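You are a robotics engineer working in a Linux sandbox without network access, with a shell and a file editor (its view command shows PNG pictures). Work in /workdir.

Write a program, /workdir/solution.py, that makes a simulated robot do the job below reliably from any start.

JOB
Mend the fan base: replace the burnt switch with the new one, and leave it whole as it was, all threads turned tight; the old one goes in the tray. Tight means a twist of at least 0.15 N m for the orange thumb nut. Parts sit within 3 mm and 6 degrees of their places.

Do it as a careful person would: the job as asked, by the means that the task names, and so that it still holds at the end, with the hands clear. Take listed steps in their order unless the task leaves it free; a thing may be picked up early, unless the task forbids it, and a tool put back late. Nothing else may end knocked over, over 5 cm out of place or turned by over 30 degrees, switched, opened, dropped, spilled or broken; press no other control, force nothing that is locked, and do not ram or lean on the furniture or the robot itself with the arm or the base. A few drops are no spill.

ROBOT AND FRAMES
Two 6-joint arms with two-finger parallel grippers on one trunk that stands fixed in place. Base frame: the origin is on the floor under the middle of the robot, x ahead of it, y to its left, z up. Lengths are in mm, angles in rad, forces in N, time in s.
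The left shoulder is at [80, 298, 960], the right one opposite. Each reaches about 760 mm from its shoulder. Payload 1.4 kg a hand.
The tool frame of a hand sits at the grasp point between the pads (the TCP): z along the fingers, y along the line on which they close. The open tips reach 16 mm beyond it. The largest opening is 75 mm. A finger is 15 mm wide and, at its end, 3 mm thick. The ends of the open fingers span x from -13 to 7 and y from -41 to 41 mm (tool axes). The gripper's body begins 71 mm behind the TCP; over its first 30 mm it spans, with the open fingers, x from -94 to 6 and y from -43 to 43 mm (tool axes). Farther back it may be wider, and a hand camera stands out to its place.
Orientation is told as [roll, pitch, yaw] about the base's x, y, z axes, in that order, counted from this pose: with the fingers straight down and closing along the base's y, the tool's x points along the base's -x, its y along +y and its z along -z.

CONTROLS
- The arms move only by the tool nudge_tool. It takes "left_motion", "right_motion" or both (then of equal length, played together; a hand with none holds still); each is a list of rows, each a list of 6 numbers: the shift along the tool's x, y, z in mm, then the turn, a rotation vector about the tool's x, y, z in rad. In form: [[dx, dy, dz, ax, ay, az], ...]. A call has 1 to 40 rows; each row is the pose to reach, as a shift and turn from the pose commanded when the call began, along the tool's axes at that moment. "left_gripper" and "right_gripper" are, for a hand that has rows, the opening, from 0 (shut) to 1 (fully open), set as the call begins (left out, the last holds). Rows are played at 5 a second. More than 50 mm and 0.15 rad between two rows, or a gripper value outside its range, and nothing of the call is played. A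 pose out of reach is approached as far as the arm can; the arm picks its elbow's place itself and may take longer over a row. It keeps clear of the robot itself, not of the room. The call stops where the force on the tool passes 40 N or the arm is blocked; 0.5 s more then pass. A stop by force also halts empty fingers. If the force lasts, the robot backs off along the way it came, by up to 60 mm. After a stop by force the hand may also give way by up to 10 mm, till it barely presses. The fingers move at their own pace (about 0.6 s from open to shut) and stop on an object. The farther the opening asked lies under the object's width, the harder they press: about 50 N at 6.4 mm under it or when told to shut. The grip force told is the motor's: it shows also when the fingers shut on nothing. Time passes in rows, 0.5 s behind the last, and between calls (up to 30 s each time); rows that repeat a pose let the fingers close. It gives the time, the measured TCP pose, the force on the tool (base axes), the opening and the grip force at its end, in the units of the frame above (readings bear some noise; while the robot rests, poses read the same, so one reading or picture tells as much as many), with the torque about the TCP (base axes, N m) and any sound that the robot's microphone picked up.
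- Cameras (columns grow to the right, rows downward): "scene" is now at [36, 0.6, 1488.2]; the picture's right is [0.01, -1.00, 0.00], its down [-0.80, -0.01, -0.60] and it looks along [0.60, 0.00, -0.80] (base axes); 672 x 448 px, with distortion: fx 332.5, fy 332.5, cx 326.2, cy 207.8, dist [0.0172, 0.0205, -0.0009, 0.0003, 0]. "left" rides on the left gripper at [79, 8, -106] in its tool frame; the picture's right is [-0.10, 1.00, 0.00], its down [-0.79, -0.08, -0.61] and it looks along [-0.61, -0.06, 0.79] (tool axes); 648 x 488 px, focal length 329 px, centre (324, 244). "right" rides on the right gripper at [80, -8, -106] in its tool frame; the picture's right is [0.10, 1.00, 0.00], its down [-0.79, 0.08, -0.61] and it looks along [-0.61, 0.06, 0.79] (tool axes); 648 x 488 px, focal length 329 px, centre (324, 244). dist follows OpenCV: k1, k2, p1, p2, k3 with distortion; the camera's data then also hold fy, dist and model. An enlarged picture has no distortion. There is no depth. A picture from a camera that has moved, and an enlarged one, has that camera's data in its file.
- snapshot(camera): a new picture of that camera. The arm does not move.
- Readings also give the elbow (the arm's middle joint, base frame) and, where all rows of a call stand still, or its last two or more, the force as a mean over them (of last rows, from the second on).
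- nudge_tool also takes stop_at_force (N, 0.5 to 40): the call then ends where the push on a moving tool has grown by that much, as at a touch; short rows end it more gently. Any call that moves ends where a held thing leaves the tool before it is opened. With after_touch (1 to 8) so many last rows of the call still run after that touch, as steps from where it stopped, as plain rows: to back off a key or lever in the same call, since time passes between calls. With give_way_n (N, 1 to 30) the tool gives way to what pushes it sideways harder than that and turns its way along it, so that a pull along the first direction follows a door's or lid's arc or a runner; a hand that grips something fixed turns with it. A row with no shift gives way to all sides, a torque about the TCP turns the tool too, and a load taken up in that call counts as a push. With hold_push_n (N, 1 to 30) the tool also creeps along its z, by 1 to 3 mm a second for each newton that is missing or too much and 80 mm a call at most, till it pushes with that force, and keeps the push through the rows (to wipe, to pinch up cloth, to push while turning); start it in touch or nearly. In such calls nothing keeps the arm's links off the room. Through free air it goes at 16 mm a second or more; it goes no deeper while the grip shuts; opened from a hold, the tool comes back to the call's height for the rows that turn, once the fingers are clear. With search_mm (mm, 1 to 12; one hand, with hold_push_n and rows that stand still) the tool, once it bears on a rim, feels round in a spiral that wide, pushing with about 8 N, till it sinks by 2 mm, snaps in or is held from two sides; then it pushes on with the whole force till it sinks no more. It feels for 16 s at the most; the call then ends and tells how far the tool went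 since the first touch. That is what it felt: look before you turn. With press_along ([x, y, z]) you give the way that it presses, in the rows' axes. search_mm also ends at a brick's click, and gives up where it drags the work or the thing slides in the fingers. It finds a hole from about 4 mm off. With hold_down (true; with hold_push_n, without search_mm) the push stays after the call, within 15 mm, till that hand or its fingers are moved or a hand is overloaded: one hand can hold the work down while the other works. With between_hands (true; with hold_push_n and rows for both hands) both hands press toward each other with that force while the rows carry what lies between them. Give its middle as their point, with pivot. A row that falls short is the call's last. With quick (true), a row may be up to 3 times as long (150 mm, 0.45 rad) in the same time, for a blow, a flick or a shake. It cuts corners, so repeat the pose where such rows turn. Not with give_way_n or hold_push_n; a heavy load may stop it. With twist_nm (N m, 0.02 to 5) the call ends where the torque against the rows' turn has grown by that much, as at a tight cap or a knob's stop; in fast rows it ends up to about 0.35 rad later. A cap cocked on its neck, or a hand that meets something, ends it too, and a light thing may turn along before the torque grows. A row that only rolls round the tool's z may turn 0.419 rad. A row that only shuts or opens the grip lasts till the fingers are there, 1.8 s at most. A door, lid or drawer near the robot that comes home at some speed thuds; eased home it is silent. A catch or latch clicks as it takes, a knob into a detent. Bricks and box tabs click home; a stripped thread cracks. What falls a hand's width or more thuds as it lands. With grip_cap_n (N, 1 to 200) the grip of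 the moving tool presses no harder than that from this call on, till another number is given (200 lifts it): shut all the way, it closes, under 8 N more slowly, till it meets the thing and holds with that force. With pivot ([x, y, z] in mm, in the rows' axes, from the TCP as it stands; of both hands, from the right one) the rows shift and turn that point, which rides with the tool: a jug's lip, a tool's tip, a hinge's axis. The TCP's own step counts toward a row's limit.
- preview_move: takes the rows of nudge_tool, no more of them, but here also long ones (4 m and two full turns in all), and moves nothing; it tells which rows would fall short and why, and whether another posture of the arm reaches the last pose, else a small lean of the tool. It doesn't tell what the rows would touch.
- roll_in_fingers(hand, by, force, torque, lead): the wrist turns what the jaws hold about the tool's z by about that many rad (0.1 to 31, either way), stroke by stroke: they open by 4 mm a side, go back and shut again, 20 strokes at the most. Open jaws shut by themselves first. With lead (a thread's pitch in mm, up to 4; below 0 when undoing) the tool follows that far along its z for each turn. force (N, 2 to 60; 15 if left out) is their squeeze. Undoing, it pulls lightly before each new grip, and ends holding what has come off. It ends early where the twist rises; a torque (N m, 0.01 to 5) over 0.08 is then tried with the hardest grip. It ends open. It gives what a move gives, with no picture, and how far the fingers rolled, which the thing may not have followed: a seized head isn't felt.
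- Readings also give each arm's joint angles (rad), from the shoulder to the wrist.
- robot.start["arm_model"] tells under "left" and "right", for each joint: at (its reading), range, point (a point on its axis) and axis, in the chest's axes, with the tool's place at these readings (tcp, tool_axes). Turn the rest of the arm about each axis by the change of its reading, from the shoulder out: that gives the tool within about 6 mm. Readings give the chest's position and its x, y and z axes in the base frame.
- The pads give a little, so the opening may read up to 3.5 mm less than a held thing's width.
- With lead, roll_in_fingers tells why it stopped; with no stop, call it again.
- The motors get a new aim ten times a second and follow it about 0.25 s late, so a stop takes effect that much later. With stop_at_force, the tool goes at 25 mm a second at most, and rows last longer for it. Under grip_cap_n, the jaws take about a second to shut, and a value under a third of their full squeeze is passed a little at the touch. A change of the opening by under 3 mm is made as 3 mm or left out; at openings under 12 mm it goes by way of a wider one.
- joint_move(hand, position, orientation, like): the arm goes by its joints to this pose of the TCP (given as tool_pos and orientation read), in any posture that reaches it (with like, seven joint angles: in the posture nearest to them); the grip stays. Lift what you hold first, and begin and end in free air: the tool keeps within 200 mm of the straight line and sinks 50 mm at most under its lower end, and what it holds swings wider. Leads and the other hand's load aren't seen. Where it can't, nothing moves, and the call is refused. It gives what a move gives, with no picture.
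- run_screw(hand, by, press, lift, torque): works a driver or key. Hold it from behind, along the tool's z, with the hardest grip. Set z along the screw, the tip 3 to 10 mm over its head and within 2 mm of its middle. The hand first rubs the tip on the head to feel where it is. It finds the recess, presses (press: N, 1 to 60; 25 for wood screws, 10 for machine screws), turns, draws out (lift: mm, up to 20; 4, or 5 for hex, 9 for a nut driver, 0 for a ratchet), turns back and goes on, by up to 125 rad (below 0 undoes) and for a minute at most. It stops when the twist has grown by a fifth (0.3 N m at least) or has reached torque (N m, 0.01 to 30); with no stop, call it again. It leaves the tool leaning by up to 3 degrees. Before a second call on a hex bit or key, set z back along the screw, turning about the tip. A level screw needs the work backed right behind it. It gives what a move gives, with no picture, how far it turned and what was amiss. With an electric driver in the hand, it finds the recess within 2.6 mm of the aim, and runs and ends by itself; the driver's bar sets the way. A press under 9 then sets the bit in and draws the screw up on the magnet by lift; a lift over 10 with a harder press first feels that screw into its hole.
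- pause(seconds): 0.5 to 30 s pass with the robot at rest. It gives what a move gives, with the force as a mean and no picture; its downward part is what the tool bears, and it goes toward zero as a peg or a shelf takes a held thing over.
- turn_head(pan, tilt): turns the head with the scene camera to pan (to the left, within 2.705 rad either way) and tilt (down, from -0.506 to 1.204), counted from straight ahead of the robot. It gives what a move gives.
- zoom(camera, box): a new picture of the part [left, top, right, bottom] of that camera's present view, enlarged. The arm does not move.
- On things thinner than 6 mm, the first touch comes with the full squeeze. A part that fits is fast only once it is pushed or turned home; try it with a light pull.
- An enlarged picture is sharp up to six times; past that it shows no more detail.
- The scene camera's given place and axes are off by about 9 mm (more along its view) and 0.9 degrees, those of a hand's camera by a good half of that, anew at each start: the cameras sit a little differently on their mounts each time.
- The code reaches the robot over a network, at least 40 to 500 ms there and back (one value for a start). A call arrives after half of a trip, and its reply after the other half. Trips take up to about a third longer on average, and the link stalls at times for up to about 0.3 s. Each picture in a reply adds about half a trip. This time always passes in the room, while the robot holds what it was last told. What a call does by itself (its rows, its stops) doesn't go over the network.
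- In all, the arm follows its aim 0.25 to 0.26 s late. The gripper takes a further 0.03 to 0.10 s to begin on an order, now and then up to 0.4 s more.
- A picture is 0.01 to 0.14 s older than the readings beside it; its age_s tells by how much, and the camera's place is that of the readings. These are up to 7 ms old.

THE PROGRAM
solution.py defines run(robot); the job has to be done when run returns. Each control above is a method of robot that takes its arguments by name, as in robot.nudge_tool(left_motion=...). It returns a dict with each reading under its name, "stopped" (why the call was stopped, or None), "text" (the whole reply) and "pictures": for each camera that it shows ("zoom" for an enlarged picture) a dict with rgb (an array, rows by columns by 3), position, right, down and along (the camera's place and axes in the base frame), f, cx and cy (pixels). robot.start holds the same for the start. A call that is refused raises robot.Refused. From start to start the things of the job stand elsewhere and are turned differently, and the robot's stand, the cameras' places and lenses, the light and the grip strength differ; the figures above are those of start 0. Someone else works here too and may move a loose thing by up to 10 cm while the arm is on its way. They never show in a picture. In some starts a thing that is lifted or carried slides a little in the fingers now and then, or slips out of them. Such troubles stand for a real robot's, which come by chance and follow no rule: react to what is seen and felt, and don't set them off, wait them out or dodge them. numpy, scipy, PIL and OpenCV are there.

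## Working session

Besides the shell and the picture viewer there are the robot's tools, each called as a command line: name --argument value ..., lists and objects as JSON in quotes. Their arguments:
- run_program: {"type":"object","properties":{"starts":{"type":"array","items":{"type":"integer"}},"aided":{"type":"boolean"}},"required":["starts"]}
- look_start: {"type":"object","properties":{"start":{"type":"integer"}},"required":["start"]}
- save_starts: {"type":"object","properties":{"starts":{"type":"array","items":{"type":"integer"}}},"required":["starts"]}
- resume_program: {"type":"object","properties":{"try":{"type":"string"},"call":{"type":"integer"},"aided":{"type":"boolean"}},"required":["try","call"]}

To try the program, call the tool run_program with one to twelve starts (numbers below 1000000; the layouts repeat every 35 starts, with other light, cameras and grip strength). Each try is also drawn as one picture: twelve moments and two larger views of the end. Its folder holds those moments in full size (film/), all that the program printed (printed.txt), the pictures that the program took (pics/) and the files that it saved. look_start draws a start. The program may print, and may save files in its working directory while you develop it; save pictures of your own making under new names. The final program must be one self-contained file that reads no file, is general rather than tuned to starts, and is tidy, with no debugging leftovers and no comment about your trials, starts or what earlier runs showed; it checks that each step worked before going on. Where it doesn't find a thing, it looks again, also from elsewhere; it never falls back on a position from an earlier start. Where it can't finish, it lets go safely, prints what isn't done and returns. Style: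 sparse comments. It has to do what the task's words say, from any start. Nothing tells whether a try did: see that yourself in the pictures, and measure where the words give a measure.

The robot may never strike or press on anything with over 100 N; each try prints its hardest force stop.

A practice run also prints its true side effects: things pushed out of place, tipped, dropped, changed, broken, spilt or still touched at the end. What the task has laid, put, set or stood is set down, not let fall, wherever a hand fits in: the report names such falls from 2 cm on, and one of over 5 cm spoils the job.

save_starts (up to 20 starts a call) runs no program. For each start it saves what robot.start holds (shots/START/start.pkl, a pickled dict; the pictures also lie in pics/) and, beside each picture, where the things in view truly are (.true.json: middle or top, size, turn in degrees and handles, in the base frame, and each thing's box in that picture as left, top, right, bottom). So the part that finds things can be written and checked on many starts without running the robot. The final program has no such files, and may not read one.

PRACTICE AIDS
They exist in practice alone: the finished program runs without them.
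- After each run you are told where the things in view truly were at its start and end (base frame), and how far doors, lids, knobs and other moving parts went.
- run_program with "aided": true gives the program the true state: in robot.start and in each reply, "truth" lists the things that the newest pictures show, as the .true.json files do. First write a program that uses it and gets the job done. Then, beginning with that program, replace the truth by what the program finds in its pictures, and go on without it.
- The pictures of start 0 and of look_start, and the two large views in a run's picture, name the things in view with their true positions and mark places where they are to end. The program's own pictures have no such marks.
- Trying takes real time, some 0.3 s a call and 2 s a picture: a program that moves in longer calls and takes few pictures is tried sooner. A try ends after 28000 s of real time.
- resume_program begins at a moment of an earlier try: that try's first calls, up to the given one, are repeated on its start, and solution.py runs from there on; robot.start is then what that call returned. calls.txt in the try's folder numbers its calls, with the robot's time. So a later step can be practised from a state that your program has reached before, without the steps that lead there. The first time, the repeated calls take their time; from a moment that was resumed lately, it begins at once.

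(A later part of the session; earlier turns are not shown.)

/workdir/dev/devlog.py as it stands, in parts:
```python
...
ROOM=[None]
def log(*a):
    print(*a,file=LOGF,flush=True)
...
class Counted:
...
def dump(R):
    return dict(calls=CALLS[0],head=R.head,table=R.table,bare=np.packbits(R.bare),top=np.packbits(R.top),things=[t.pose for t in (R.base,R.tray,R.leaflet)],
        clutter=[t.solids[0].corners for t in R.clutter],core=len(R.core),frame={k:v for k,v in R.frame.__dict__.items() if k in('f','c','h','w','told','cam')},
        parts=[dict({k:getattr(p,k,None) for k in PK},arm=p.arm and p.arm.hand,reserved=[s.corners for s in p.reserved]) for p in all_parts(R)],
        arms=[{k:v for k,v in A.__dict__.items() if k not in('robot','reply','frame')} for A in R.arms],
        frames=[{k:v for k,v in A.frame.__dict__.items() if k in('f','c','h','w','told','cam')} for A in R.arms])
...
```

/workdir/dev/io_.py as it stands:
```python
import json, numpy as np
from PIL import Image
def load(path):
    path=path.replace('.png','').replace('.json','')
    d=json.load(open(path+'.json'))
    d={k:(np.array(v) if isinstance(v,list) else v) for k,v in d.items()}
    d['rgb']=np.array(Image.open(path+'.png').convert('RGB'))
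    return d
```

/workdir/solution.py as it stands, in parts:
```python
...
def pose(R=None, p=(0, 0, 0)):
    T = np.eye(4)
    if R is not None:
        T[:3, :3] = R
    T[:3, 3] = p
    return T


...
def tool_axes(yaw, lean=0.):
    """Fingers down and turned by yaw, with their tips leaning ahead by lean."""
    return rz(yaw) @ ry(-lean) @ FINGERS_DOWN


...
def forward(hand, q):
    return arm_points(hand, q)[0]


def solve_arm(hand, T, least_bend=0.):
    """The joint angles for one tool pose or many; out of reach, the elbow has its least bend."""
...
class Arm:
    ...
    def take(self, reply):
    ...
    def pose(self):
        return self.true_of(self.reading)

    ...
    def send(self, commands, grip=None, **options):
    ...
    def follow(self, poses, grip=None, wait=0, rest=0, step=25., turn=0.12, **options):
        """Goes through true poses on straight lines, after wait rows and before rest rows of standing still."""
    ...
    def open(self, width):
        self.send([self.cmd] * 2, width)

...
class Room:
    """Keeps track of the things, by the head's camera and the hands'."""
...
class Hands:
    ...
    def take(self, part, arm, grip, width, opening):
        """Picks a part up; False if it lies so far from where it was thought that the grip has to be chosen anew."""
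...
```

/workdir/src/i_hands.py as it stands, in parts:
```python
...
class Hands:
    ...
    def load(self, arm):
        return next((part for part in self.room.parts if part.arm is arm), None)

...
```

run_program --starts '[0,1,2,3,4,5,8,10]' --aided true

```text
start 0: the program ran to its end; ended at 774 s after 391 calls; force stops 0; side effects: none; picture: runs/018_start0/film.png
truly, at the start (base frame, mm): black base cover middle [530.0, 150.0, 838.0], turned -90.0 degrees; new switch middle [526.0, -195.0, 748.0], turned 176.0 degrees; orange thumb nut middle [474.0, 218.0, 828.0], turned -90.0 degrees; orange thumb nut middle [586.0, 82.0, 828.0], turned -90.0 degrees; scrap top [550.0, -104.0, 744.0], turned -175.0 degrees; switch block middle [420.0, -90.0, 745.0], turned -90.0 degrees; tray middle [550.0, -104.0, 754.0], turned -175.0 degrees
truly, at the end (base frame, mm): battery carrier middle [407.0, 392.0, 747.0], turned -91.0 degrees; slim battery middle [407.0, 392.0, 769.0], turned -91.0 degrees; black base cover middle [539.0, 485.0, 762.0], turned -61.0 degrees; new switch middle [373.0, 25.0, 748.0], turned 179.0 degrees; orange thumb nut middle [373.0, 88.0, 748.0], turned -169.0 degrees; burnt switch middle [524.0, -106.0, 755.0], turned -25.0 degrees; scrap top [551.0, -104.0, 744.0], turned -175.0 degrees; switch block middle [420.0, -90.0, 745.0], turned -90.0 degrees; tray middle [551.0, -104.0, 754.0], turned -175.0 degrees; bulb housing middle [510.0, -698.0, 781.0], turned -65.0 degrees; leaflet middle [777.0, 159.0, 873.0], turned -90.0 degrees; bulb housing middle [510.0, -780.0, 781.0], turned -105.0 degrees
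failed 6 391 Trouble(Trouble('the left arm: stopped in row 1 (left hand): the held thing left the tool; the commanded pose is now the measured one'))

start 1: the program ran to its end; ended at 872 s after 494 calls; force stops 0; side effects: none; picture: runs/018_start1/film.png
truly, at the start (base frame, mm): black base cover middle [480.0, 150.0, 838.0], turned -90.0 degrees; new switch middle [337.0, 51.0, 748.0], turned 20.0 degrees; orange thumb nut middle [424.0, 218.0, 828.0], turned -90.0 degrees; orange thumb nut middle [536.0, 82.0, 828.0], turned -90.0 degrees; scrap top [478.0, -82.0, 744.0], turned 70.0 degrees; switch block middle [370.0, -90.0, 745.0], turned -90.0 degrees; tray middle [478.0, -82.0, 754.0], turned 70.0 degrees
truly, at the end (base frame, mm): battery carrier middle [480.0, 150.0, 807.0], turned -90.0 degrees; slim battery middle [481.0, 150.0, 829.0], turned -91.0 degrees; black base cover middle [458.0, 460.0, 762.0], turned 120.0 degrees; orange thumb nut middle [486.0, 336.0, 748.0], turned -136.0 degrees; orange thumb nut middle [581.0, 352.0, 748.0], turned -79.0 degrees; burnt switch middle [476.0, -81.0, 755.0], turned -35.0 degrees; scrap top [478.0, -82.0, 744.0], turned 70.0 degrees; bulb housing middle [460.0, -698.0, 781.0], turned -65.0 degrees; bulb housing middle [460.0, -780.0, 781.0], turned -105.0 degrees; housing board middle [460.0, -780.0, 751.0], turned -90.0 degrees
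failed 8 494 Trouble(Trouble('no hand can take the cover to its place'))

start 2: the program ran to its end; ended at 648 s after 249 calls; force stops 3, the hardest at 55 N; side effects: none; picture: runs/018_start2/film.png
truly, at the start (base frame, mm): black base cover middle [480.0, 150.0, 838.0], turned -90.0 degrees; new switch middle [346.0, -177.0, 748.0], turned -168.0 degrees; orange thumb nut middle [424.0, 218.0, 828.0], turned -90.0 degrees; orange thumb nut middle [536.0, 82.0, 828.0], turned -90.0 degrees; scrap top [506.0, -118.0, 744.0], turned -169.0 degrees; switch block middle [370.0, -90.0, 745.0], turned -90.0 degrees; tray middle [506.0, -118.0, 754.0], turned -169.0 degrees
truly, at the end (base frame, mm): battery carrier middle [360.0, 375.0, 747.0], turned -44.0 degrees; slim battery middle [360.0, 375.0, 769.0], turned -44.0 degrees; black base cover middle [507.0, 468.0, 762.0], turned 106.0 degrees; new switch middle [346.0, -177.0, 748.0], turned -168.0 degrees; orange thumb nut middle [329.0, 214.0, 748.0], turned 127.0 degrees; orange thumb nut middle [330.0, 106.0, 748.0], turned -150.0 degrees; burnt switch middle [480.0, 140.0, 784.0], turned -90.0 degrees; scrap top [506.0, -118.0, 744.0], turned -169.0 degrees; switch block middle [370.0, -90.0, 745.0], turned -90.0 degrees; tray middle [506.0, -118.0, 754.0], turned -169.0 degrees; leaflet middle [760.0, 252.0, 873.0], turned -95.0 degrees; bulb housing middle [460.0, -698.0, 781.0], turned -65.0 degrees; bulb housing middle [460.0, -780.0, 781.0], turned -105.0 degrees; housing board middle [460.0, -780.0, 751.0], turned -90.0 degrees
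failed 5 249 Trouble('the left arm: stopped in row 5 (left hand): the force on the tool passed its limit at 49 N (the readings are from after the stop); the commanded pose is now the measured one')

start 3: the program ran to its end; ended at 658 s after 280 calls; force stops 0; side effects: none; picture: runs/018_start3/film.png
truly, at the start (base frame, mm): black base cover middle [480.0, 200.0, 838.0], turned -90.0 degrees; new switch middle [398.0, 57.0, 752.0], turned 0.0 degrees; orange thumb nut middle [424.0, 268.0, 828.0], turned -90.0 degrees; orange thumb nut middle [536.0, 132.0, 828.0], turned -90.0 degrees; scrap top [510.0, -36.0, 744.0], turned 153.0 degrees; switch block middle [370.0, -40.0, 745.0], turned -90.0 degrees; tray middle [510.0, -36.0, 754.0], turned 153.0 degrees
truly, at the end (base frame, mm): battery carrier middle [386.0, 414.0, 747.0], turned 90.0 degrees; slim battery middle [386.0, 414.0, 769.0], turned 90.0 degrees; black base cover middle [498.0, 543.0, 762.0], turned -60.0 degrees; new switch middle [398.0, 57.0, 752.0], turned 0.0 degrees; orange thumb nut middle [532.0, 402.0, 748.0], turned 4.0 degrees; orange thumb nut middle [324.0, 223.0, 748.0], turned -106.0 degrees; burnt switch middle [506.0, -35.0, 755.0], turned -27.0 degrees; scrap top [510.0, -36.0, 744.0], turned 153.0 degrees; tray middle [510.0, -36.0, 754.0], turned 153.0 degrees; switch block middle [370.0, -40.0, 745.0], turned -90.0 degrees; leaflet middle [752.0, 248.0, 873.0], turned -106.0 degrees
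failed 5 280 Trouble(Trouble('no hand can take the burnt switch to its place'))

start 4: the program ran to its end; ended at 529 s after 206 calls; force stops 4, the hardest at 44 N; side effects: none; picture: runs/018_start4/film.png
truly, at the start (base frame, mm): black base cover middle [380.0, 150.0, 838.0], turned -90.0 degrees; new switch middle [375.0, -29.0, 748.0], turned 51.0 degrees; orange thumb nut middle [324.0, 218.0, 828.0], turned -90.0 degrees; orange thumb nut middle [436.0, 82.0, 828.0], turned -90.0 degrees; scrap top [470.0, -150.0, 744.0], turned -90.0 degrees; tray middle [470.0, -150.0, 754.0], turned -90.0 degrees; switch block middle [270.0, -90.0, 745.0], turned -90.0 degrees; leaflet middle [617.0, 256.0, 873.0], turned -81.0 degrees
truly, at the end (base frame, mm): battery carrier middle [476.0, 572.0, 747.0], turned -60.0 degrees; slim battery middle [477.0, 572.0, 769.0], turned -60.0 degrees; black base cover middle [345.0, 432.0, 762.0], turned -45.0 degrees; new switch middle [375.0, -29.0, 748.0], turned 51.0 degrees; orange thumb nut middle [381.0, 571.0, 748.0], turned -53.0 degrees; orange thumb nut middle [478.0, 475.0, 748.0], turned 47.0 degrees; burnt switch middle [380.0, 140.0, 784.0], turned -90.0 degrees; leaflet middle [617.0, 256.0, 873.0], turned -81.0 degrees; switch block middle [270.0, -90.0, 745.0], turned -90.0 degrees
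failed 5 206 Trouble(Trouble('the right arm: stopped in row 5 (right hand): the force on the tool passed its limit at 42 N (the readings are from after the stop); the commanded pose is now the measured one'))

start 5: the program ran to its end; ended at 639 s after 263 calls; force stops 0; side effects: none; picture: runs/018_start5/film.png
truly, at the start (base frame, mm): black base cover middle [410.0, -127.0, 838.0], turned -135.0 degrees; new switch middle [193.0, -272.0, 748.0], turned -147.0 degrees; orange thumb nut middle [419.0, -40.0, 828.0], turned -135.0 degrees; orange thumb nut middle [402.0, -215.0, 828.0], turned -135.0 degrees; scrap top [258.0, -323.0, 744.0], turned -128.0 degrees; tray middle [258.0, -323.0, 754.0], turned -128.0 degrees; switch block middle [163.0, -219.0, 745.0], turned -135.0 degrees; leaflet middle [589.0, -303.0, 873.0], turned -128.0 degrees
truly, at the end (base frame, mm): battery carrier middle [404.0, -563.0, 747.0], turned 60.0 degrees; slim battery middle [404.0, -563.0, 769.0], turned 61.0 degrees; black base cover middle [529.0, 134.0, 762.0], turned -135.0 degrees; new switch middle [193.0, -272.0, 748.0], turned -147.0 degrees; orange thumb nut middle [336.0, 10.0, 748.0], turned -82.0 degrees; orange thumb nut middle [338.0, -453.0, 748.0], turned -148.0 degrees; burnt switch middle [261.0, -318.0, 755.0], turned -129.0 degrees; scrap top [258.0, -323.0, 744.0], turned -128.0 degrees; tray middle [258.0, -323.0, 754.0], turned -128.0 degrees; switch block middle [163.0, -219.0, 745.0], turned -135.0 degrees; leaflet middle [589.0, -303.0, 873.0], turned -128.0 degrees
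failed 6 263 Trouble(Trouble('no hand can take the new switch to its place'))

start 8: the program ran to its end; ended at 1788 s after 1041 calls; force stops 0; side effects: none; picture: runs/018_start8/film.png
truly, at the start (base frame, mm): black base cover middle [530.0, 150.0, 838.0], turned -90.0 degrees; new switch middle [336.0, 164.0, 748.0], turned 180.0 degrees; orange thumb nut middle [474.0, 218.0, 828.0], turned -90.0 degrees; orange thumb nut middle [586.0, 82.0, 828.0], turned -90.0 degrees; scrap top [606.0, -67.0, 744.0], turned -54.0 degrees; switch block middle [420.0, -90.0, 745.0], turned -90.0 degrees; tray middle [606.0, -67.0, 754.0], turned -54.0 degrees
truly, at the end (base frame, mm): black base cover middle [530.0, 150.0, 838.0], turned -90.0 degrees; orange thumb nut middle [474.0, 218.0, 828.0], turned -70.0 degrees; orange thumb nut middle [586.0, 82.0, 828.0], turned 117.0 degrees; burnt switch middle [604.0, -69.0, 755.0], turned -25.0 degrees; scrap top [609.0, -69.0, 744.0], turned -54.0 degrees; tray middle [609.0, -69.0, 754.0], turned -54.0 degrees; leaflet middle [825.0, 46.0, 873.0], turned -81.0 degrees; switch block middle [420.0, -90.0, 745.0], turned -90.0 degrees; bulb housing middle [510.0, -698.0, 781.0], turned -65.0 degrees; bulb housing middle [510.0, -780.0, 781.0], turned -105.0 degrees
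done 1041

start 10: the program ran to its end; ended at 1654 s after 928 calls; force stops 0; side effects: none; picture: runs/018_start10/film.png
truly, at the start (base frame, mm): black base cover middle [530.0, 100.0, 838.0], turned -90.0 degrees; new switch middle [340.0, 9.0, 748.0], turned 88.0 degrees; orange thumb nut middle [474.0, 168.0, 828.0], turned -90.0 degrees; orange thumb nut middle [586.0, 32.0, 828.0], turned -90.0 degrees; scrap top [539.0, -139.0, 744.0], turned -134.0 degrees; switch block middle [420.0, -140.0, 745.0], turned -90.0 degrees; tray middle [539.0, -139.0, 754.0], turned -134.0 degrees
truly, at the end (base frame, mm): black base cover middle [531.0, 99.0, 838.0], turned -90.0 degrees; orange thumb nut middle [474.0, 168.0, 828.0], turned -57.0 degrees; orange thumb nut middle [586.0, 32.0, 828.0], turned 53.0 degrees; burnt switch middle [537.0, -136.0, 755.0], turned -45.0 degrees; scrap top [539.0, -139.0, 744.0], turned -134.0 degrees; leaflet middle [785.0, -25.0, 873.0], turned -97.0 degrees; tray middle [539.0, -139.0, 754.0], turned -134.0 degrees; switch block middle [420.0, -140.0, 745.0], turned -90.0 degrees; bulb housing middle [510.0, -748.0, 781.0], turned -65.0 degrees
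done 928
```

```bash
cd /workdir; grep  "TROUBLE\|cpu\|SEAT\|Error" runs/018_start*/log.txt | cut -c6-200
```

```text
018_start0/log.txt: 354 TROUBLE the left arm: stopped in row 1 (left hand): the held thing left the tool; the commanded pose is now the measured one
018_start0/log.txt:cpu 28.753930629
018_start1/log.txt: 402 SEAT new switch [-0.2 -4.  38.8] tilt 0.7 yaw -89.6
018_start1/log.txt: 475 SEAT battery with carrier [ 0.4  0.7 62.4] tilt 0.7 yaw -0.6
018_start1/log.txt: 482 TROUBLE the cover is not where it was
018_start1/log.txt: 488 TROUBLE no hand can take the cover to its place
018_start1/log.txt: 490 TROUBLE no hand can take the cover to its place
018_start1/log.txt: 492 TROUBLE no hand can take the cover to its place
018_start1/log.txt:cpu 28.492809393
018_start10/log.txt: 425 SEAT new switch [ 0.3 -4.4 38.9] tilt 0.5 yaw -89.5
018_start10/log.txt: 519 SEAT battery with carrier [-0.5 -1.9 62.7] tilt 0.6 yaw 0.1
018_start10/log.txt: 600 SEAT cover [-0.4 -0.2 82.1] tilt 0.4 yaw 0.0
018_start10/log.txt: 790 TROUBLE the fingers caught on something by the far thumb nut
018_start10/log.txt:cpu 41.176026455
018_start2/log.txt: 244 TROUBLE the left arm: stopped in row 8 (left hand): the force on the tool passed its limit at 42 N (the readings are from after the stop); the commanded pose is now the me
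018_start2/log.txt: 247 TROUBLE the left arm: stopped in row 2 (left hand): the force on the tool passed its limit at 55 N (the readings are from after the stop); the commanded pose is now the me
018_start2/log.txt:cpu 16.883461017
018_start3/log.txt: 237 TROUBLE the burnt switch is not where it was
018_start3/log.txt: 264 TROUBLE the burnt switch is not where it was
018_start3/log.txt: 278 TROUBLE no hand can take the burnt switch to its place
018_start3/log.txt:cpu 36.650346549
018_start4/log.txt: 195 TROUBLE the right arm: stopped in row 11 (right hand): the force on the tool passed its limit at 42 N (the readings are from after the stop); the commanded pose is now the
018_start4/log.txt: 198 TROUBLE the right arm: stopped in row 5 (right hand): the force on the tool passed its limit at 44 N (the readings are from after the stop); the commanded pose is now the 
018_start4/log.txt: 201 TROUBLE the right arm: stopped in row 3 (right hand): the force on the tool passed its limit at 41 N (the readings are from after the stop); the commanded pose is now the 
018_start4/log.txt: 204 TROUBLE the right arm: stopped in row 5 (right hand): the force on the tool passed its limit at 42 N (the readings are from after the stop); the commanded pose is now the 
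018_start4/log.txt:cpu 18.525646384
018_start5/log.txt: 255 TROUBLE no hand can take the new switch to its place
018_start5/log.txt: 257 TROUBLE no hand can take the new switch to its place
018_start5/log.txt: 259 TROUBLE no hand can take the new switch to its place
018_start5/log.txt: 261 TROUBLE no hand can take the new switch to its place
018_start5/log.txt:cpu 26.075764542
018_start8/log.txt: 423 SEAT new switch [ 0.  -4.  38.9] tilt 0.8 yaw -89.6
018_start8/log.txt: 498 SEAT battery with carrier [ 0.2  0.3 62.5] tilt 0.4 yaw -0.2
018_start8/log.txt: 561 SEAT cover [ 0.7 -0.3 82.5] tilt 1.4 yaw 0.0
018_start8/log.txt: 566 TROUBLE the cover is not where it was
018_start8/log.txt: 662 SEAT cover [-0.2  0.2 82.4] tilt 0.6 yaw 0.2
018_start8/log.txt: 764 TROUBLE the left arm: stopped in row 23 (left hand): the held thing left the tool; the commanded pose is now the measured one
018_start8/log.txt:cpu 60.774011444
```

```bash
cd /workdir; cat > dev/lg.sh <<'EOF'
#!/bin/sh
# lg.sh run from to  : log lines by call number
awk -v a=$2 -v b=$3 '{n=$1+0; if(n>0)c=n; if(c>=a&&c<=b)print}' runs/$1/log.txt | sed -e "s/; the commanded pose is now the measured one//; s/  */ /g; s/\[ /[/g; s/ \]/]/g; s/{'grip_cap_n': \([0-9]*\)}/cap\1/" | cut -c1-${4:-170}
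EOF
sh dev/lg.sh 018_start2 236 249; echo; sh dev/lg.sh 018_start4 170 200
```

```text
 236 629 l n1 [-0.3 1.2 73.3] lag [-2.5 1. -1.] [0.6 0.5 0.4] F [-1.6 0.2 0.] M [0.04 0.06 -0.03] w 30.2 
 237 sight fan base 0.78 234 change [-0.2 0. 0.] [0.03 0.02 0.02]
 238 631 l n2 [1.3 0.4 61.4] lag [-0.9 0.1 2.] [0.4 0.2 0.4] F [-0.7 0. 2.2] M [0.04 0.05 0.02] w 30.2 
 239 632 l n1 [0.4 0.8 59.] lag [-0.7 -0.3 1.6] [0.4 0.1 0.4] F [-0.1 -0.1 1.4] M [0.05 0. 0.] w 30.2 
 240 633 l n1 [0.7 0.7 58.9] lag [-0.1 -0.8 1.6] [0.4 -0.1 0.4] F [0. 0. 1.7] M [0.02 0.01 0.05] w 30.2 
 241 634 l n1 [1.9 1.2 57.6] lag [1.6 -0.9 0.4] [0.2 -0.2 0.4] F [-1.6 0.1 -0.6] M [0.03 -0.01 -0.02] w 30.2 
 242 635 l n1 [-0. 1.7 56.8] lag [1.2 -0.6 -1.4] [0.1 -0.1 0.3] F [1.8 0.5 0.3] M [0.03 0. 0.01] w 30.2 
 243 637 l n2 g0 [-0.7 0.2 56.9] lag [0.5 -2.1 -1.3] [0.1 -0.1 0.3] F [2.4 -0.6 0.3] M [0.06 0.47 -0.1] w 17.9 cap30 
 244 640 l n11 [0.1 2.1 57.7] lag [1.5 -0.2 -45.3] [1.7 -0.4 0.3] F [1.2 -1. -1.2] M [-0.01 0.42 -0.2] w 17.9 {'stopped': 'stopped in row 8 (left hand): the force on the 
 244 TROUBLE the left arm: stopped in row 8 (left hand): the force on the tool passed its limit at 42 N (the readings are from after the stop)
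 245 641 l n2 g0 [0.1 1.8 56.9] lag [0. -0.3 -0.8] [0.1 0.1 -0.1] F [-3.8 -0. -0.2] M [-0.06 -0.27 0.03] w 17.9 cap30 {'stops so far': '1, the hardest at 42 N'}
 246 643 l n5 [0.2 2. 62.2] lag [0.2 0.2 -19.6] [1. -0.2 -0.1] F [-1.4 -5.5 -35.9] M [-0.13 -0.13 0.25] w 17.9 {'stops so far': '1, the hardest at 42 N'}
 246 PLACE burnt switch [20. -262.6 11.9] tilt 0.0 yaw -49.8 True
 247 644 l n22 [0.4 1.7 58.6] lag [-12.8 264.3 1.5] [5.5 2.4 -41.4] F [2.6 -2.1 0.3] M [0.12 -0.22 -0.01] w 17.9 {'stopped': 'stopped in row 2 (left hand): the force on t
 247 TROUBLE the left arm: stopped in row 2 (left hand): the force on the tool passed its limit at 55 N (the readings are from after the stop)
 248 646 l n2 g0 [0.3 1.7 58.3] lag [-0.1 0. -0.3] [0. 0. 0.] F [3.2 -2.8 -0.7] M [0.1 0.01 -0.07] w 17.9 cap30 {'stops so far': '2, the hardest at 55 N'}
 249 647 l n5 [0.3 1.5 58.6] lag [0.1 -0.2 -24.6] [0.4 -0. -0.2] F [2.6 -1.3 -4.9] M [0. 0.36 -0.14] w 17.9 {'stopped': 'stopped in row 5 (left hand): the force on the to
Traceback (most recent call last):
 File "solution.py", line 1864, in insist
 if step(*things):
 ~~~~^^^^^^^^^
 File "solution.py", line 2051, in discard
 self.put_down(part, target)
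 ~~~~~~~~~~~~~^^^^^^^^^^^^^^
 File "solution.py", line 1826, in put_down
 self.travel(arm, raised(target, 25) @ inv(part.in_hand))
 ~~~~~~~~~~~^^^^^^^^^^^^^^^^^^^^^^^^^^^^^^^^^^^^^^^^^^^^^
 File "solution.py", line 1656, in travel
 arm.follow(path[:1] + path + path[-1:] + [goal], opening, rest=1, step=22, turn=0.14)
 ~~~~~~~~~~^^^^^^^^^^^^^^^^^^^^^^^^^^^^^^^^^^^^^^^^^^^^^^^^^^^^^^^^^^^^^^^^^^^^^^^^^^^
 File "solution.py", line 964, in follow
 self.send(commands + [last] * rest, grip, **options)
 ~~~~~~~~~^^^^^^^^^^^^^^^^^^^^^^^^^^^^^^^^^^^^^^^^^^^
 File "solution.py", line 955, in send
 raise Trouble(f"the {self.hand} arm: {reply['stopped'] or 'out of reach'}")
<run_path>.Trouble: the left arm: stopped in row 2 (left hand): the force on the tool passed its limit at 55 N (the readings are from after the stop)

During handling of the above exception, another exception occurred:

Traceback (most recent call last):
 File "solution.py", line 2156, in run
 J.insist(*step,tries=TRIES)
 ~~~~~~~~^^^^^^^^^^^^^^^^^^^
 File "solution.py", line 1869, in insist
 self.recover()
 ~~~~~~~~~~~~^^
 File "solution.py", line 1851, in recover
 arm.follow([raised(arm.pose, 25)], rest=1, step=8)
 ~~~~~~~~~~^^^^^^^^^^^^^^^^^^^^^^^^^^^^^^^^^^^^^^^^
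 File "solution.py", line 964, in follow
 self.send(commands + [last] * rest, grip, **options)
 ~~~~~~~~~^^^^^^^^^^^^^^^^^^^^^^^^^^^^^^^^^^^^^^^^^^^
 File "solution.py", line 955, in send
 raise Trouble(f"the {self.hand} arm: {reply['stopped'] or 'out of reach'}")
<run_path>.Trouble: the left arm: stopped in row 5 (left hand): the force on the tool passed its limit at 49 N (the readings are from after the stop)

cpu 16.883461017

 170 474 l n1 [94.9 423.6 36.9] lag [-2.1 -0.9 2.3] [0. 0.7 -0.2] F [-2.7 -3.4 2.5] M [0.23 0.2 0.] w 23.7 
 171 474 l n1 [94.6 423.8 36.5] lag [-2.5 -0.6 3.9] [0.1 0.7 -0.2] F [-0.6 -2.5 4.4] M [0.23 0.25 0.02] w 23.7 
 172 475 l n1 [94.7 423.8 36.7] lag [-2.4 -0.6 2.1] [0.2 0.7 -0.2] F [-1.2 -1.5 4.2] M [0.22 0.22 0.03] w 23.7 
 173 477 l n2 g46 [94.8 423.3 37.9] lag [-2.3 -1.1 3.3] [0.3 0.8 -0.3] F [-0.2 -0.2 0.5] M [0.01 0. 0.] w 45.8 
 174 480 l n8 [96.5 424.6 81.4] lag [-0.3 0.2 -5.1] [0. 0.2 -0.1] F [0.9 0.7 -0.8] M [0. -0.04 -0.02] w 45.8 
 175 sight fan base 0.87 105 change [1.5 -2.8 1.3] [-0.07 -0.15 -0.25]
 176 sight battery with carrier 0.58 172 change [-3.2 3.9 -0.7] [-0.18 -0.3 0.11]
 176 likeness 0.3
CHECKPOINT 5 call 176
===== 5 discard ['burnt switch']
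 176 PLAN burnt switch from [-0. -4. 39.] tilt 0.0 yaw -90.0 right width 16.0 30.0 roll 0 lean 25 cost 0.73 
 177 486 l n23 [-122.8 355.3 289.8] lag [-0.4 2.8 -3.1] [0.4 0.4 -0.4] F [0.7 0.7 -0.] M [0.06 0.02 -0.02] w 45.8 
 178 494 r n40 g75 [-46.2 -34.7 182.2] lag [2. 0.2 1.2] [0.4 -0.3 -0.8] F [-1.6 -2.8 -0.] M [0.04 -0.01 -0.06] w 75.0 
 179 495 r n1 g75 [-46.2 -34.7 182.2] lag [2. 0.2 1.2] [0.4 -0.3 -0.8] F [-2.1 -3.1 -0.7] M [-0.03 -0.05 0.] w 75.0 
 180 sight fan base 0.83 422 change [5.6 -17.7 -14.2] [-2.1 1.3 0.43]
 181 499 r n13 g30 [0.2 -8.4 97.6] lag [0.2 0. 1.4] [0.1 -0.1 -0.6] F [-3.1 -3.4 -0.1] M [0. -0.01 -0.01] w 30.2 
 182 sight fan base 0.79 262 change [1.5 -0.7 -0.3] [-0.23 0.03 0.12]
 183 500 r n2 [-1.2 -10.5 74.2] lag [-1.2 -2.1 -0.1] [-0.7 0.3 -0.4] F [0.4 1.2 0.1] M [-0.05 0.01 -0.05] w 30.2 
 184 501 r n1 [-0.9 -10.4 69.7] lag [-1.7 -3.7 -4.6] [-0.9 0.4 -0.7] F [2.2 3.9 -0.5] M [-0.07 0.02 -0.04] w 30.2 
 185 502 r n1 [4. -3.9 78.6] lag [2.2 1.2 1.] [0.1 -0.4 -0.6] F [-2.2 -3.7 0.9] M [0.02 -0.01 -0.05] w 30.2 
 186 503 r n1 [-0.8 -8.8 72.3] lag [0.7 -0.1 -2.1] [-0.1 -0.1 -0.4] F [2. 3.2 -0.8] M [-0.01 0.02 -0.03] w 30.2 
 187 504 r n1 [-1.1 -8.5 72.5] lag [-0.2 -0.1 -3.4] [-0.1 -0.1 -0.4] F [-0.8 -1.3 -0.9] M [0.02 0. -0.04] w 30.2 
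 188 sight fan base 0.7 234 change [1.1 -0.7 -1.4] [-0.17 0.01 -0.06]
 189 505 r n2 [-1.4 -9.5 62.7] lag [-0.6 -1.2 1.8] [-0.4 0.2 -0.3] F [-1.9 -1.9 1.3] M [-0.02 -0.02 0.01] w 30.2 
 190 506 r n1 [-1.3 -9.5 57.7] lag [-1.5 -2.1 -0.5] [-0.7 0.4 -0.2] F [1.2 0.6 -0.6] M [-0.05 0.01 -0.02] w 30.2 
 191 506 r n1 [0.5 -8.7 57.9] lag [-0.7 -2.2 -1.5] [-0.6 0.3 -0.3] F [-0.5 -0.3 0.5] M [-0.02 -0.01 -0.01] w 30.2 
 192 507 r n1 [-0.1 -7.9 58.3] lag [-1. -1.7 -2.2] [-0.6 0.2 -0.2] F [2.1 1.7 0.7] M [-0.03 0.02 -0.02] w 30.2 
 193 508 r n1 [-0.4 -8.6 57.8] lag [-1.4 -2.1 -3.5] [-0.6 0.3 -0.2] F [3.1 3.8 0.8] M [-0.04 0. 0.02] w 30.2 
 194 510 r n2 g0 [-0.2 -8.8 57.4] lag [-1.2 -2.3 -3.9] [-0.7 0.1 -0.2] F [0.5 1.2 -0.3] M [0.08 -0.16 -0.08] w 17.8 cap30 
 195 513 r n11 [1.7 -9.7 58.1] lag [1.1 -2.7 -48.5] [-2.4 0.3 -0.2] F [-3.2 -2.4 -3.1] M [0.09 -0.13 -0.1] w 17.8 {'stopped': 'stopped in row 11 (right hand): the force o
 195 TROUBLE the right arm: stopped in row 11 (right hand): the force on the tool passed its limit at 42 N (the readings are from after the stop)
 196 514 r n2 g0 [1.3 -9.6 57.9] lag [-0.5 0.1 -0.2] [0.1 0. 0.1] F [4. 5.1 -0.] M [-0.16 0.18 0.03] w 17.8 cap30 {'stops so far': '1, the hardest at 42 N'}
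 197 516 r n5 [2.1 -9. 63.2] lag [0.9 0.8 -19.7] [-0.3 -0.3 -0.] F [-0.1 1.8 -31.1] M [0.16 0.06 -0.09] w 17.8 {'stops so far': '1, the hardest at 42 N'}
 197 PLACE burnt switch [94.2 -299.6 11.6] tilt 0.0 yaw 179.9 True
 198 518 r n25 [2.8 -10.5 60.6] lag [-97.6 291. 5.8] [-2.4 -0.6 88.3] F [-1.6 -2. -12.7] M [0.23 0.22 -0.05] w 18.1 {'stopped': 'stopped in row 5 (right hand): the force 
 198 TROUBLE the right arm: stopped in row 5 (right hand): the force on the tool passed its limit at 44 N (the readings are from after the stop)
 199 519 r n2 g0 [2. -10.5 59.4] lag [-0.8 0. -1.2] [-0.2 0.1 0.2] F [-3.2 -2.4 -13.2] M [0.18 0.16 -0.12] w 17.8 cap30 {'stops so far': '2, the hardest at 44 N'}
 200 520 r n4 [2.7 -10. 64.7] lag [0.7 0.7 -19.9] [-1. -0.3 0.6] F [-3.2 2.2 -36.7] M [0.31 -0.06 -0.17] w 17.8 {'stops so far': '2, the hardest at 44 N'}
 200 PLACE burnt switch [94.2 -299.6 11.6] tilt 0.0 yaw 179.9 True
```

View /workdir/runs/018_start4/film.png

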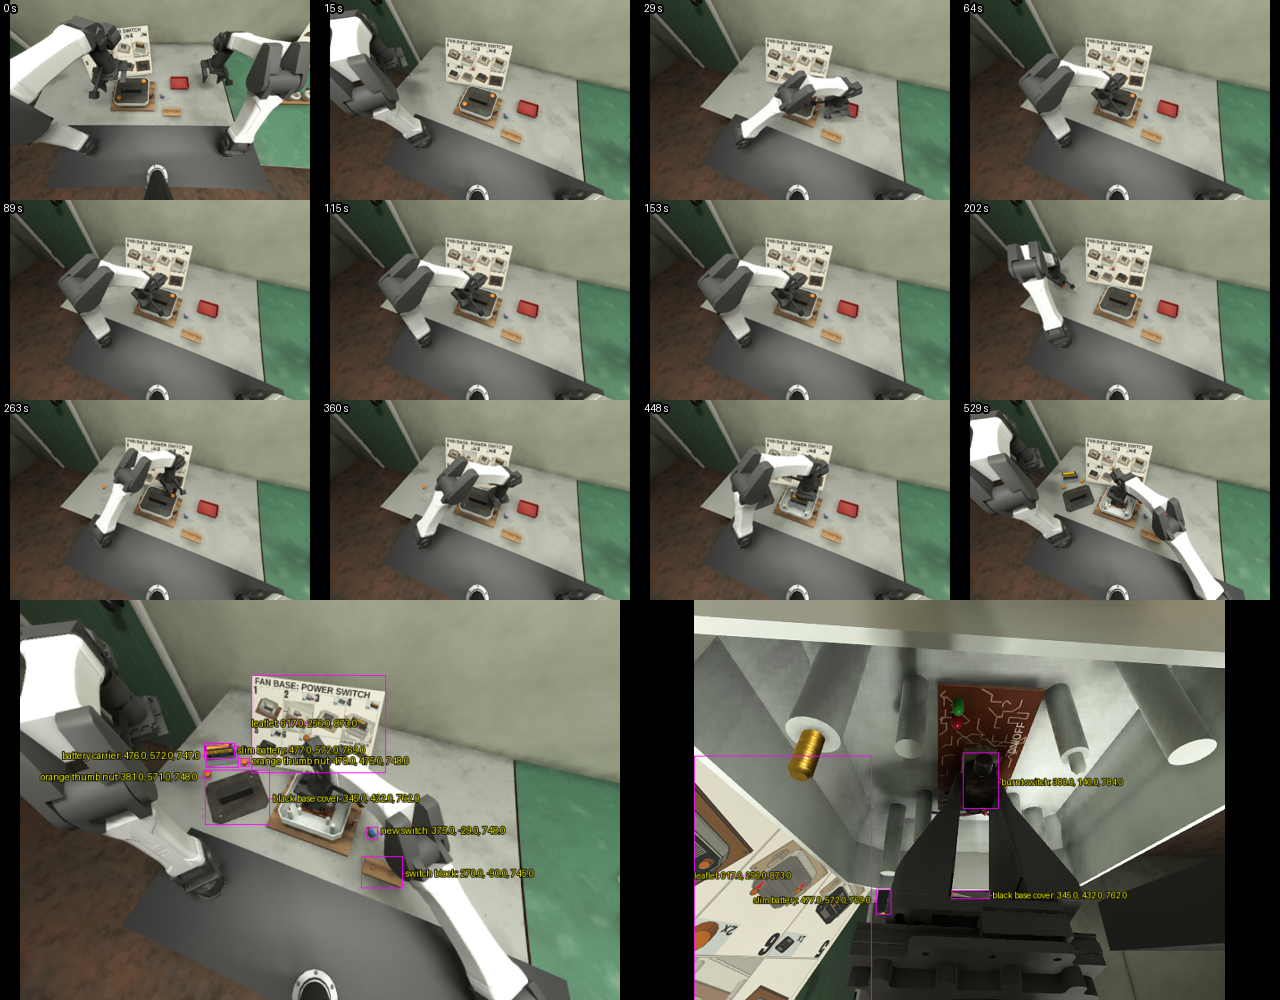

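```bash
cd /workdir; cat > dev/exp2.py <<'EOF'
def run(robot):
    robot=Counted(robot); R=ROOM[0]=Room(robot); rng=np.random.default_rng(1); data=[]
    A=R.arms[0]
    for T in (pose(tool_axes(-0.3,0.0),(400,260,960)),pose(tool_axes(0.5,0.4),(560,200,930))):
        A.follow([T],rest=1); q0=solve_arm('left',T)
        for k in range(45):
            amp=np.array([3,6,6,14,14,14])*1e-3*(1 if k%3 else 2.5)
            q=q0+amp*rng.uniform(-1,1,6)
            if k%5==4: q=q0+(solve_arm('left',A.cmd)-q0)+amp*0.15*rng.uniform(-1,1,6)
            A.send([forward('left',q)]*(1+k%2)); a=solve_arm('left',A.reading); t1=A.reply['t']; F=A.force
            b=None
            if k%3==0: A.take(robot.pause(seconds=1.5)); b=solve_arm('left',A.reading)
            data.append((q,a,b,1+k%2,F))
    pickle.dump(data,open('fr.pkl','wb'))
EOF
cat src/*.py dev/devlog.py dev/exp2.py > solution.py
```

```text
(no output)
```

run_program --starts '[0,2,8,9]' --aided true

```text
start 0: the program ran to its end; ended at 152 s after 122 calls; force stops 0; side effects: none; picture: runs/019_start0/film.png
truly, at the start (base frame, mm): black base cover middle [530.0, 150.0, 838.0], turned -90.0 degrees; new switch middle [526.0, -195.0, 748.0], turned 176.0 degrees; orange thumb nut middle [474.0, 218.0, 828.0], turned -90.0 degrees; orange thumb nut middle [586.0, 82.0, 828.0], turned -90.0 degrees; scrap top [550.0, -104.0, 744.0], turned -175.0 degrees; switch block middle [420.0, -90.0, 745.0], turned -90.0 degrees; tray middle [550.0, -104.0, 754.0], turned -175.0 degrees
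truly, at the end (base frame, mm): black base cover middle [530.0, 150.0, 838.0], turned -90.0 degrees; new switch middle [526.0, -195.0, 748.0], turned 176.0 degrees; orange thumb nut middle [474.0, 218.0, 828.0], turned -90.0 degrees; orange thumb nut middle [586.0, 82.0, 828.0], turned -90.0 degrees; scrap top [550.0, -104.0, 744.0], turned -175.0 degrees; leaflet middle [777.0, 159.0, 873.0], turned -90.0 degrees; switch block middle [420.0, -90.0, 745.0], turned -90.0 degrees; tray middle [550.0, -104.0, 754.0], turned -175.0 degrees

start 2: the program ran to its end; ended at 181 s after 122 calls; force stops 0; side effects: none; picture: runs/019_start2/film.png
truly, at the start (base frame, mm): black base cover middle [480.0, 150.0, 838.0], turned -90.0 degrees; new switch middle [346.0, -177.0, 748.0], turned -168.0 degrees; orange thumb nut middle [424.0, 218.0, 828.0], turned -90.0 degrees; orange thumb nut middle [536.0, 82.0, 828.0], turned -90.0 degrees; scrap top [506.0, -118.0, 744.0], turned -169.0 degrees; switch block middle [370.0, -90.0, 745.0], turned -90.0 degrees; tray middle [506.0, -118.0, 754.0], turned -169.0 degrees
truly, at the end (base frame, mm): black base cover middle [480.0, 150.0, 838.0], turned -90.0 degrees; new switch middle [346.0, -177.0, 748.0], turned -168.0 degrees; orange thumb nut middle [424.0, 218.0, 828.0], turned -90.0 degrees; orange thumb nut middle [536.0, 82.0, 828.0], turned -90.0 degrees; scrap top [506.0, -118.0, 744.0], turned -169.0 degrees; leaflet middle [760.0, 252.0, 873.0], turned -95.0 degrees; switch block middle [370.0, -90.0, 745.0], turned -90.0 degrees; tray middle [506.0, -118.0, 754.0], turned -169.0 degrees

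start 8: the program ran to its end; ended at 153 s after 122 calls; force stops 0; side effects: none; picture: runs/019_start8/film.png
truly, at the start (base frame, mm): black base cover middle [530.0, 150.0, 838.0], turned -90.0 degrees; new switch middle [336.0, 164.0, 748.0], turned 180.0 degrees; orange thumb nut middle [474.0, 218.0, 828.0], turned -90.0 degrees; orange thumb nut middle [586.0, 82.0, 828.0], turned -90.0 degrees; scrap top [606.0, -67.0, 744.0], turned -54.0 degrees; switch block middle [420.0, -90.0, 745.0], turned -90.0 degrees; tray middle [606.0, -67.0, 754.0], turned -54.0 degrees
truly, at the end (base frame, mm): black base cover middle [530.0, 150.0, 838.0], turned -90.0 degrees; new switch middle [336.0, 164.0, 748.0], turned 180.0 degrees; orange thumb nut middle [474.0, 218.0, 828.0], turned -90.0 degrees; orange thumb nut middle [586.0, 82.0, 828.0], turned -90.0 degrees; scrap top [606.0, -67.0, 744.0], turned -54.0 degrees; leaflet middle [825.0, 46.0, 873.0], turned -81.0 degrees; switch block middle [420.0, -90.0, 745.0], turned -90.0 degrees; tray middle [606.0, -67.0, 754.0], turned -54.0 degrees

start 9: the program ran to its end; ended at 172 s after 122 calls; force stops 0; side effects: none; picture: runs/019_start9/film.png
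truly, at the start (base frame, mm): black base cover middle [480.0, 200.0, 838.0], turned -90.0 degrees; new switch middle [339.0, 192.0, 748.0], turned 132.0 degrees; orange thumb nut middle [424.0, 268.0, 828.0], turned -90.0 degrees; orange thumb nut middle [536.0, 132.0, 828.0], turned -90.0 degrees; scrap top [570.0, -100.0, 744.0], turned -90.0 degrees; tray middle [570.0, -100.0, 754.0], turned -90.0 degrees; switch block middle [370.0, -40.0, 745.0], turned -90.0 degrees
truly, at the end (base frame, mm): black base cover middle [480.0, 200.0, 838.0], turned -90.0 degrees; new switch middle [339.0, 192.0, 748.0], turned 132.0 degrees; orange thumb nut middle [424.0, 268.0, 828.0], turned -90.0 degrees; orange thumb nut middle [536.0, 132.0, 828.0], turned -90.0 degrees; scrap top [570.0, -100.0, 744.0], turned -90.0 degrees; leaflet middle [783.0, 113.0, 873.0], turned -88.0 degrees; tray middle [570.0, -100.0, 754.0], turned -90.0 degrees; switch block middle [370.0, -40.0, 745.0], turned -90.0 degrees
```

```bash
cd /workdir; cat > dev/t9.py <<'EOF'
import pickle,numpy as np,cv2
from scipy.optimize import least_squares
np.set_printoptions(precision=1,suppress=True,linewidth=200)
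W=np.full((4*230,6*250,3),255,np.uint8)
for n,s in enumerate((0,2,8,9)):
    D=pickle.load(open(f'runs/019_start{s}/fr.pkl','rb'))
    for h,part in enumerate((D[:45],D[45:])):
        out=[]
        for j in range(6):
            prev=np.array([(d[2] if d[2] is not None else d[1])[j] for d in part[:-1]])*1e3; c=np.array([d[0][j] for d in part[1:]])*1e3; q=np.array([d[1][j] for d in part[1:]])*1e3
            r=least_squares(lambda p:np.clip(prev,c+p[0]-p[1],c+p[0]+p[1])-q,[np.mean(q-c),2]); out.append((*r.x,np.std(r.fun)))
            creep=np.std([d[2][j]-d[1][j] for d in part if d[2] is not None])*1e3; out[-1]+=(creep,)
            sc=110/np.abs(c-prev).max()
            for x,y,k in zip(c-prev,q-prev,[d[3] for d in part[1:]]):
                if h==0: cv2.circle(W,(int(j*250+125+x*sc),int(n*230+115-y*sc)),2,(255,0,0) if k==1 else (0,0,255),-1)
        print(s,h,'off',np.array(out)[:,0],'band',np.array(out)[:,1],'rms',np.array(out)[:,2],'creep',np.array(out)[:,3])
cv2.imwrite('dev/a.png',W)
EOF
python dev/t9.py
```

```text
0 0 off [ 0.5  0.5  3.  -1.  -0.8 -0.8] band [1.4 3.9 1.6 7.4 8.7 8.9] rms [1.7 2.2 3.5 2.5 1.6 1.8] creep [0.8 1.6 2.5 2.6 1.4 0.5]
0 1 off [-0.5  0.6 -1.1  0.9 -1.3 -0.5] band [ 0.9  4.9  3.2 10.1  8.7 10.1] rms [ 1.1  4.  10.7  5.   1.7  2.1] creep [0.5 2.8 6.  5.1 1.3 2.3]
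2 0 off [-1.1  1.  -0.1  0.5  0.5 -0.7] band [0.9 4.1 2.5 6.8 7.7 9.2] rms [1.5 1.8 3.3 2.9 2.  2.3] creep [0.5 1.4 1.6 2.1 1.7 1.3]
2 1 off [-1.6  3.6  2.4  0.8 -0.9 -0.7] band [ 0.9  4.9 -3.9  9.1  7.7  8.4] rms [1.  2.7 8.4 4.6 1.8 2.1] creep [0.7 1.7 4.6 3.1 2.  2. ]
8 0 off [-0.1 -0.2  1.5 -0.3  1.1 -0.3] band [0.6 3.5 0.9 7.4 7.7 8.7] rms [1.  1.9 3.2 2.8 1.6 1.6] creep [1.  0.8 1.3 1.2 2.4 2.1]
8 1 off [-0.9  2.   3.4 -1.   0.5  0.5] band [0.8 4.9 1.2 8.8 7.8 8.6] rms [1.1 2.8 8.2 4.3 2.1 2. ] creep [0.9 2.9 6.9 3.9 2.4 3. ]
9 0 off [-0.4  3.5 -2.2  2.5 -0.5 -1.2] band [ 1.   4.5  2.1  7.2  7.7 10.1] rms [1.2 1.9 3.3 2.6 1.6 1.5] creep [0.7 1.3 1.8 1.2 2.1 0.7]
9 1 off [-0.6  3.8 -3.5  2.   0.2 -0.5] band [ 0.4  5.4  1.1  7.4  7.7 10.3] rms [0.9 3.1 7.4 4.2 1.7 1.5] creep [0.8 1.8 5.2 2.7 2.8 1.9]
```

```bash
cd /workdir; cat > dev/t9.py <<'EOF'
exec(open('/workdir/dev/lib.py').read())
np.set_printoptions(precision=1,suppress=True,linewidth=200)
D=pickle.load(open(f'runs/019_start8/fr.pkl','rb'))
q0=np.mean([d[0] for d in D[45:]],0); P0=forward('left',q0)[:3,3]; print(q0.round(2))
for c,a,b,n,F in D[45:66]:
    print(n,'c',((c-q0)*1e3).round(),'lag',((a-c)*1e3).round(),'xyz',forward('left',a)[:3,3]-forward('left',c)[:3,3],'' if b is None else ('creep %s %s'%(((b-a)*1e3).round(),forward('left',b)[:3,3]-forward('left',a)[:3,3])))
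EOF
python dev/t9.py
```

```text
[0.2 0.9 0.8 1.2 1.8 0.7]
1 c [ -2. -13.   4. -30. -29. -31.] lag [  1.  14. -13.  23.  15.  12.] xyz [-2.5  2.4 -4.1] creep [-1. -0. -5. -1. -5. -5.] [ 1.1 -0.2  1.5]
2 c [-1.  1.  3. -5. -5.  7.] lag [-1. -2. -1. -8. -7. -8.] xyz [ 1.7 -1.   1.3] 
1 c [ 2. -4.  3. 11. -8.  2.] lag [ -3.   2.   1. -13.  -3.   0.] xyz [ 3.   0.2 -0.9] 
2 c [-4. -7. -1.  3. -1.  1.] lag [-0.  4.  8.  3. -6.  1.] xyz [-2.4 -0.3 -4.2] creep [ 0. -0. -3. -1.  1. -0.] [ 1.  -0.2  1.1]
1 c [-4. -7. -1.  4. -1. -1.] lag [-1.  4.  3.  2. -6.  2.] xyz [-1.3 -0.5 -3. ] 
2 c [ 2. -5.  4. 10. 13.  3.] lag [-3. -0. 10. -2. -9. -2.] xyz [-1.5  0.3 -2.7] 
1 c [-5. -1. -2. 11. -8. 11.] lag [ 0. -4. 15. -3. 10. -8.] xyz [-1.9  2.3 -2.1] creep [-0. -2.  4. -3. -2. -0.] [ 0.  -0.2  0. ]
2 c [ -1.  -1.   0.  -1. -10.  11.] lag [-2.  3. -5.  9.  6. -8.] xyz [-1.   2.7 -0.2] 
1 c [ 2.  4. -2. 14. 10. 12.] lag [-1. -3.  3. -6. -8. -9.] xyz [ 0.6 -0.5  0.6] 
2 c [ 1.  5. -3. 19.  9. 10.] lag [-0. -2. -1. -7. -3. -6.] xyz [ 1.7 -0.4  1.6] creep [ 0. -0.  1. -0.  0.  0.] [ 0.  -0.  -0.1]
1 c [ 2. -0. -3. -5. 13. 11.] lag [-2.  3. -9. 10. -6. -7.] xyz [-0.8  0.1  0.8] 
2 c [ 1. -2.  2. -6. -4. -0.] lag [-2. -2. 16. -3.  4.  2.] xyz [-1.9  2.4 -3.2] 
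1 c [ -1.  -4.  14. -22.   9. -34.] lag [ -0.   8. -19.  13.  -6.  12.] xyz [ 0.5 -1.5  1.1] creep [-0. -0.  8.  1.  0. -5.] [-2.   0.7 -2.4]
2 c [ -2.  -3.   6.   8.  11. -14.] lag [  1.   5.   2. -15.  -3.  -5.] xyz [ 2.5 -1.5 -2.7] 
1 c [ -2.  -3.   6.   6.  10. -15.] lag [  1.   5.   3. -14.  -2.  -5.] xyz [ 2.1 -1.4 -2.8] 
2 c [ -0.   9.   4.   6.  27. -23.] lag [ 0. -1. -7. -3. -7.  1.] xyz [ 2.  -1.8  2.5] creep [-1.  1. -1.  2. -1. -0.] [-0.2  0.1 -0.2]
1 c [ -2.  -1.  -5.   3.   3. -12.] lag [ -1.  10. -13.   8.   9.  -4.] xyz [ 0.8  1.9 -1.1] 
2 c [ 2.  1. -1. 13. 11. -9.] lag [-1. -0. 11. -6.  1. -6.] xyz [-0.9  1.  -2.9] 
1 c [ -5.  13. -11.  19. -12. -11.] lag [ -1.  -6.  15. -11.   8.  -3.] xyz [ 0.2  1.9 -0.6] creep [  1.   4. -13.   3.   0.   1.] [ 1.7 -0.9  2. ]
2 c [ -5.  14. -11.  20. -10. -10.] lag [-1. -3.  5. -7.  5. -3.] xyz [1.  1.5 0.5] 
1 c [ 2.  3.  3. -5.  4.  7.] lag [-3.  7. -8. 14. -9. -9.] xyz [-2.2  0.7 -1.6] 
```

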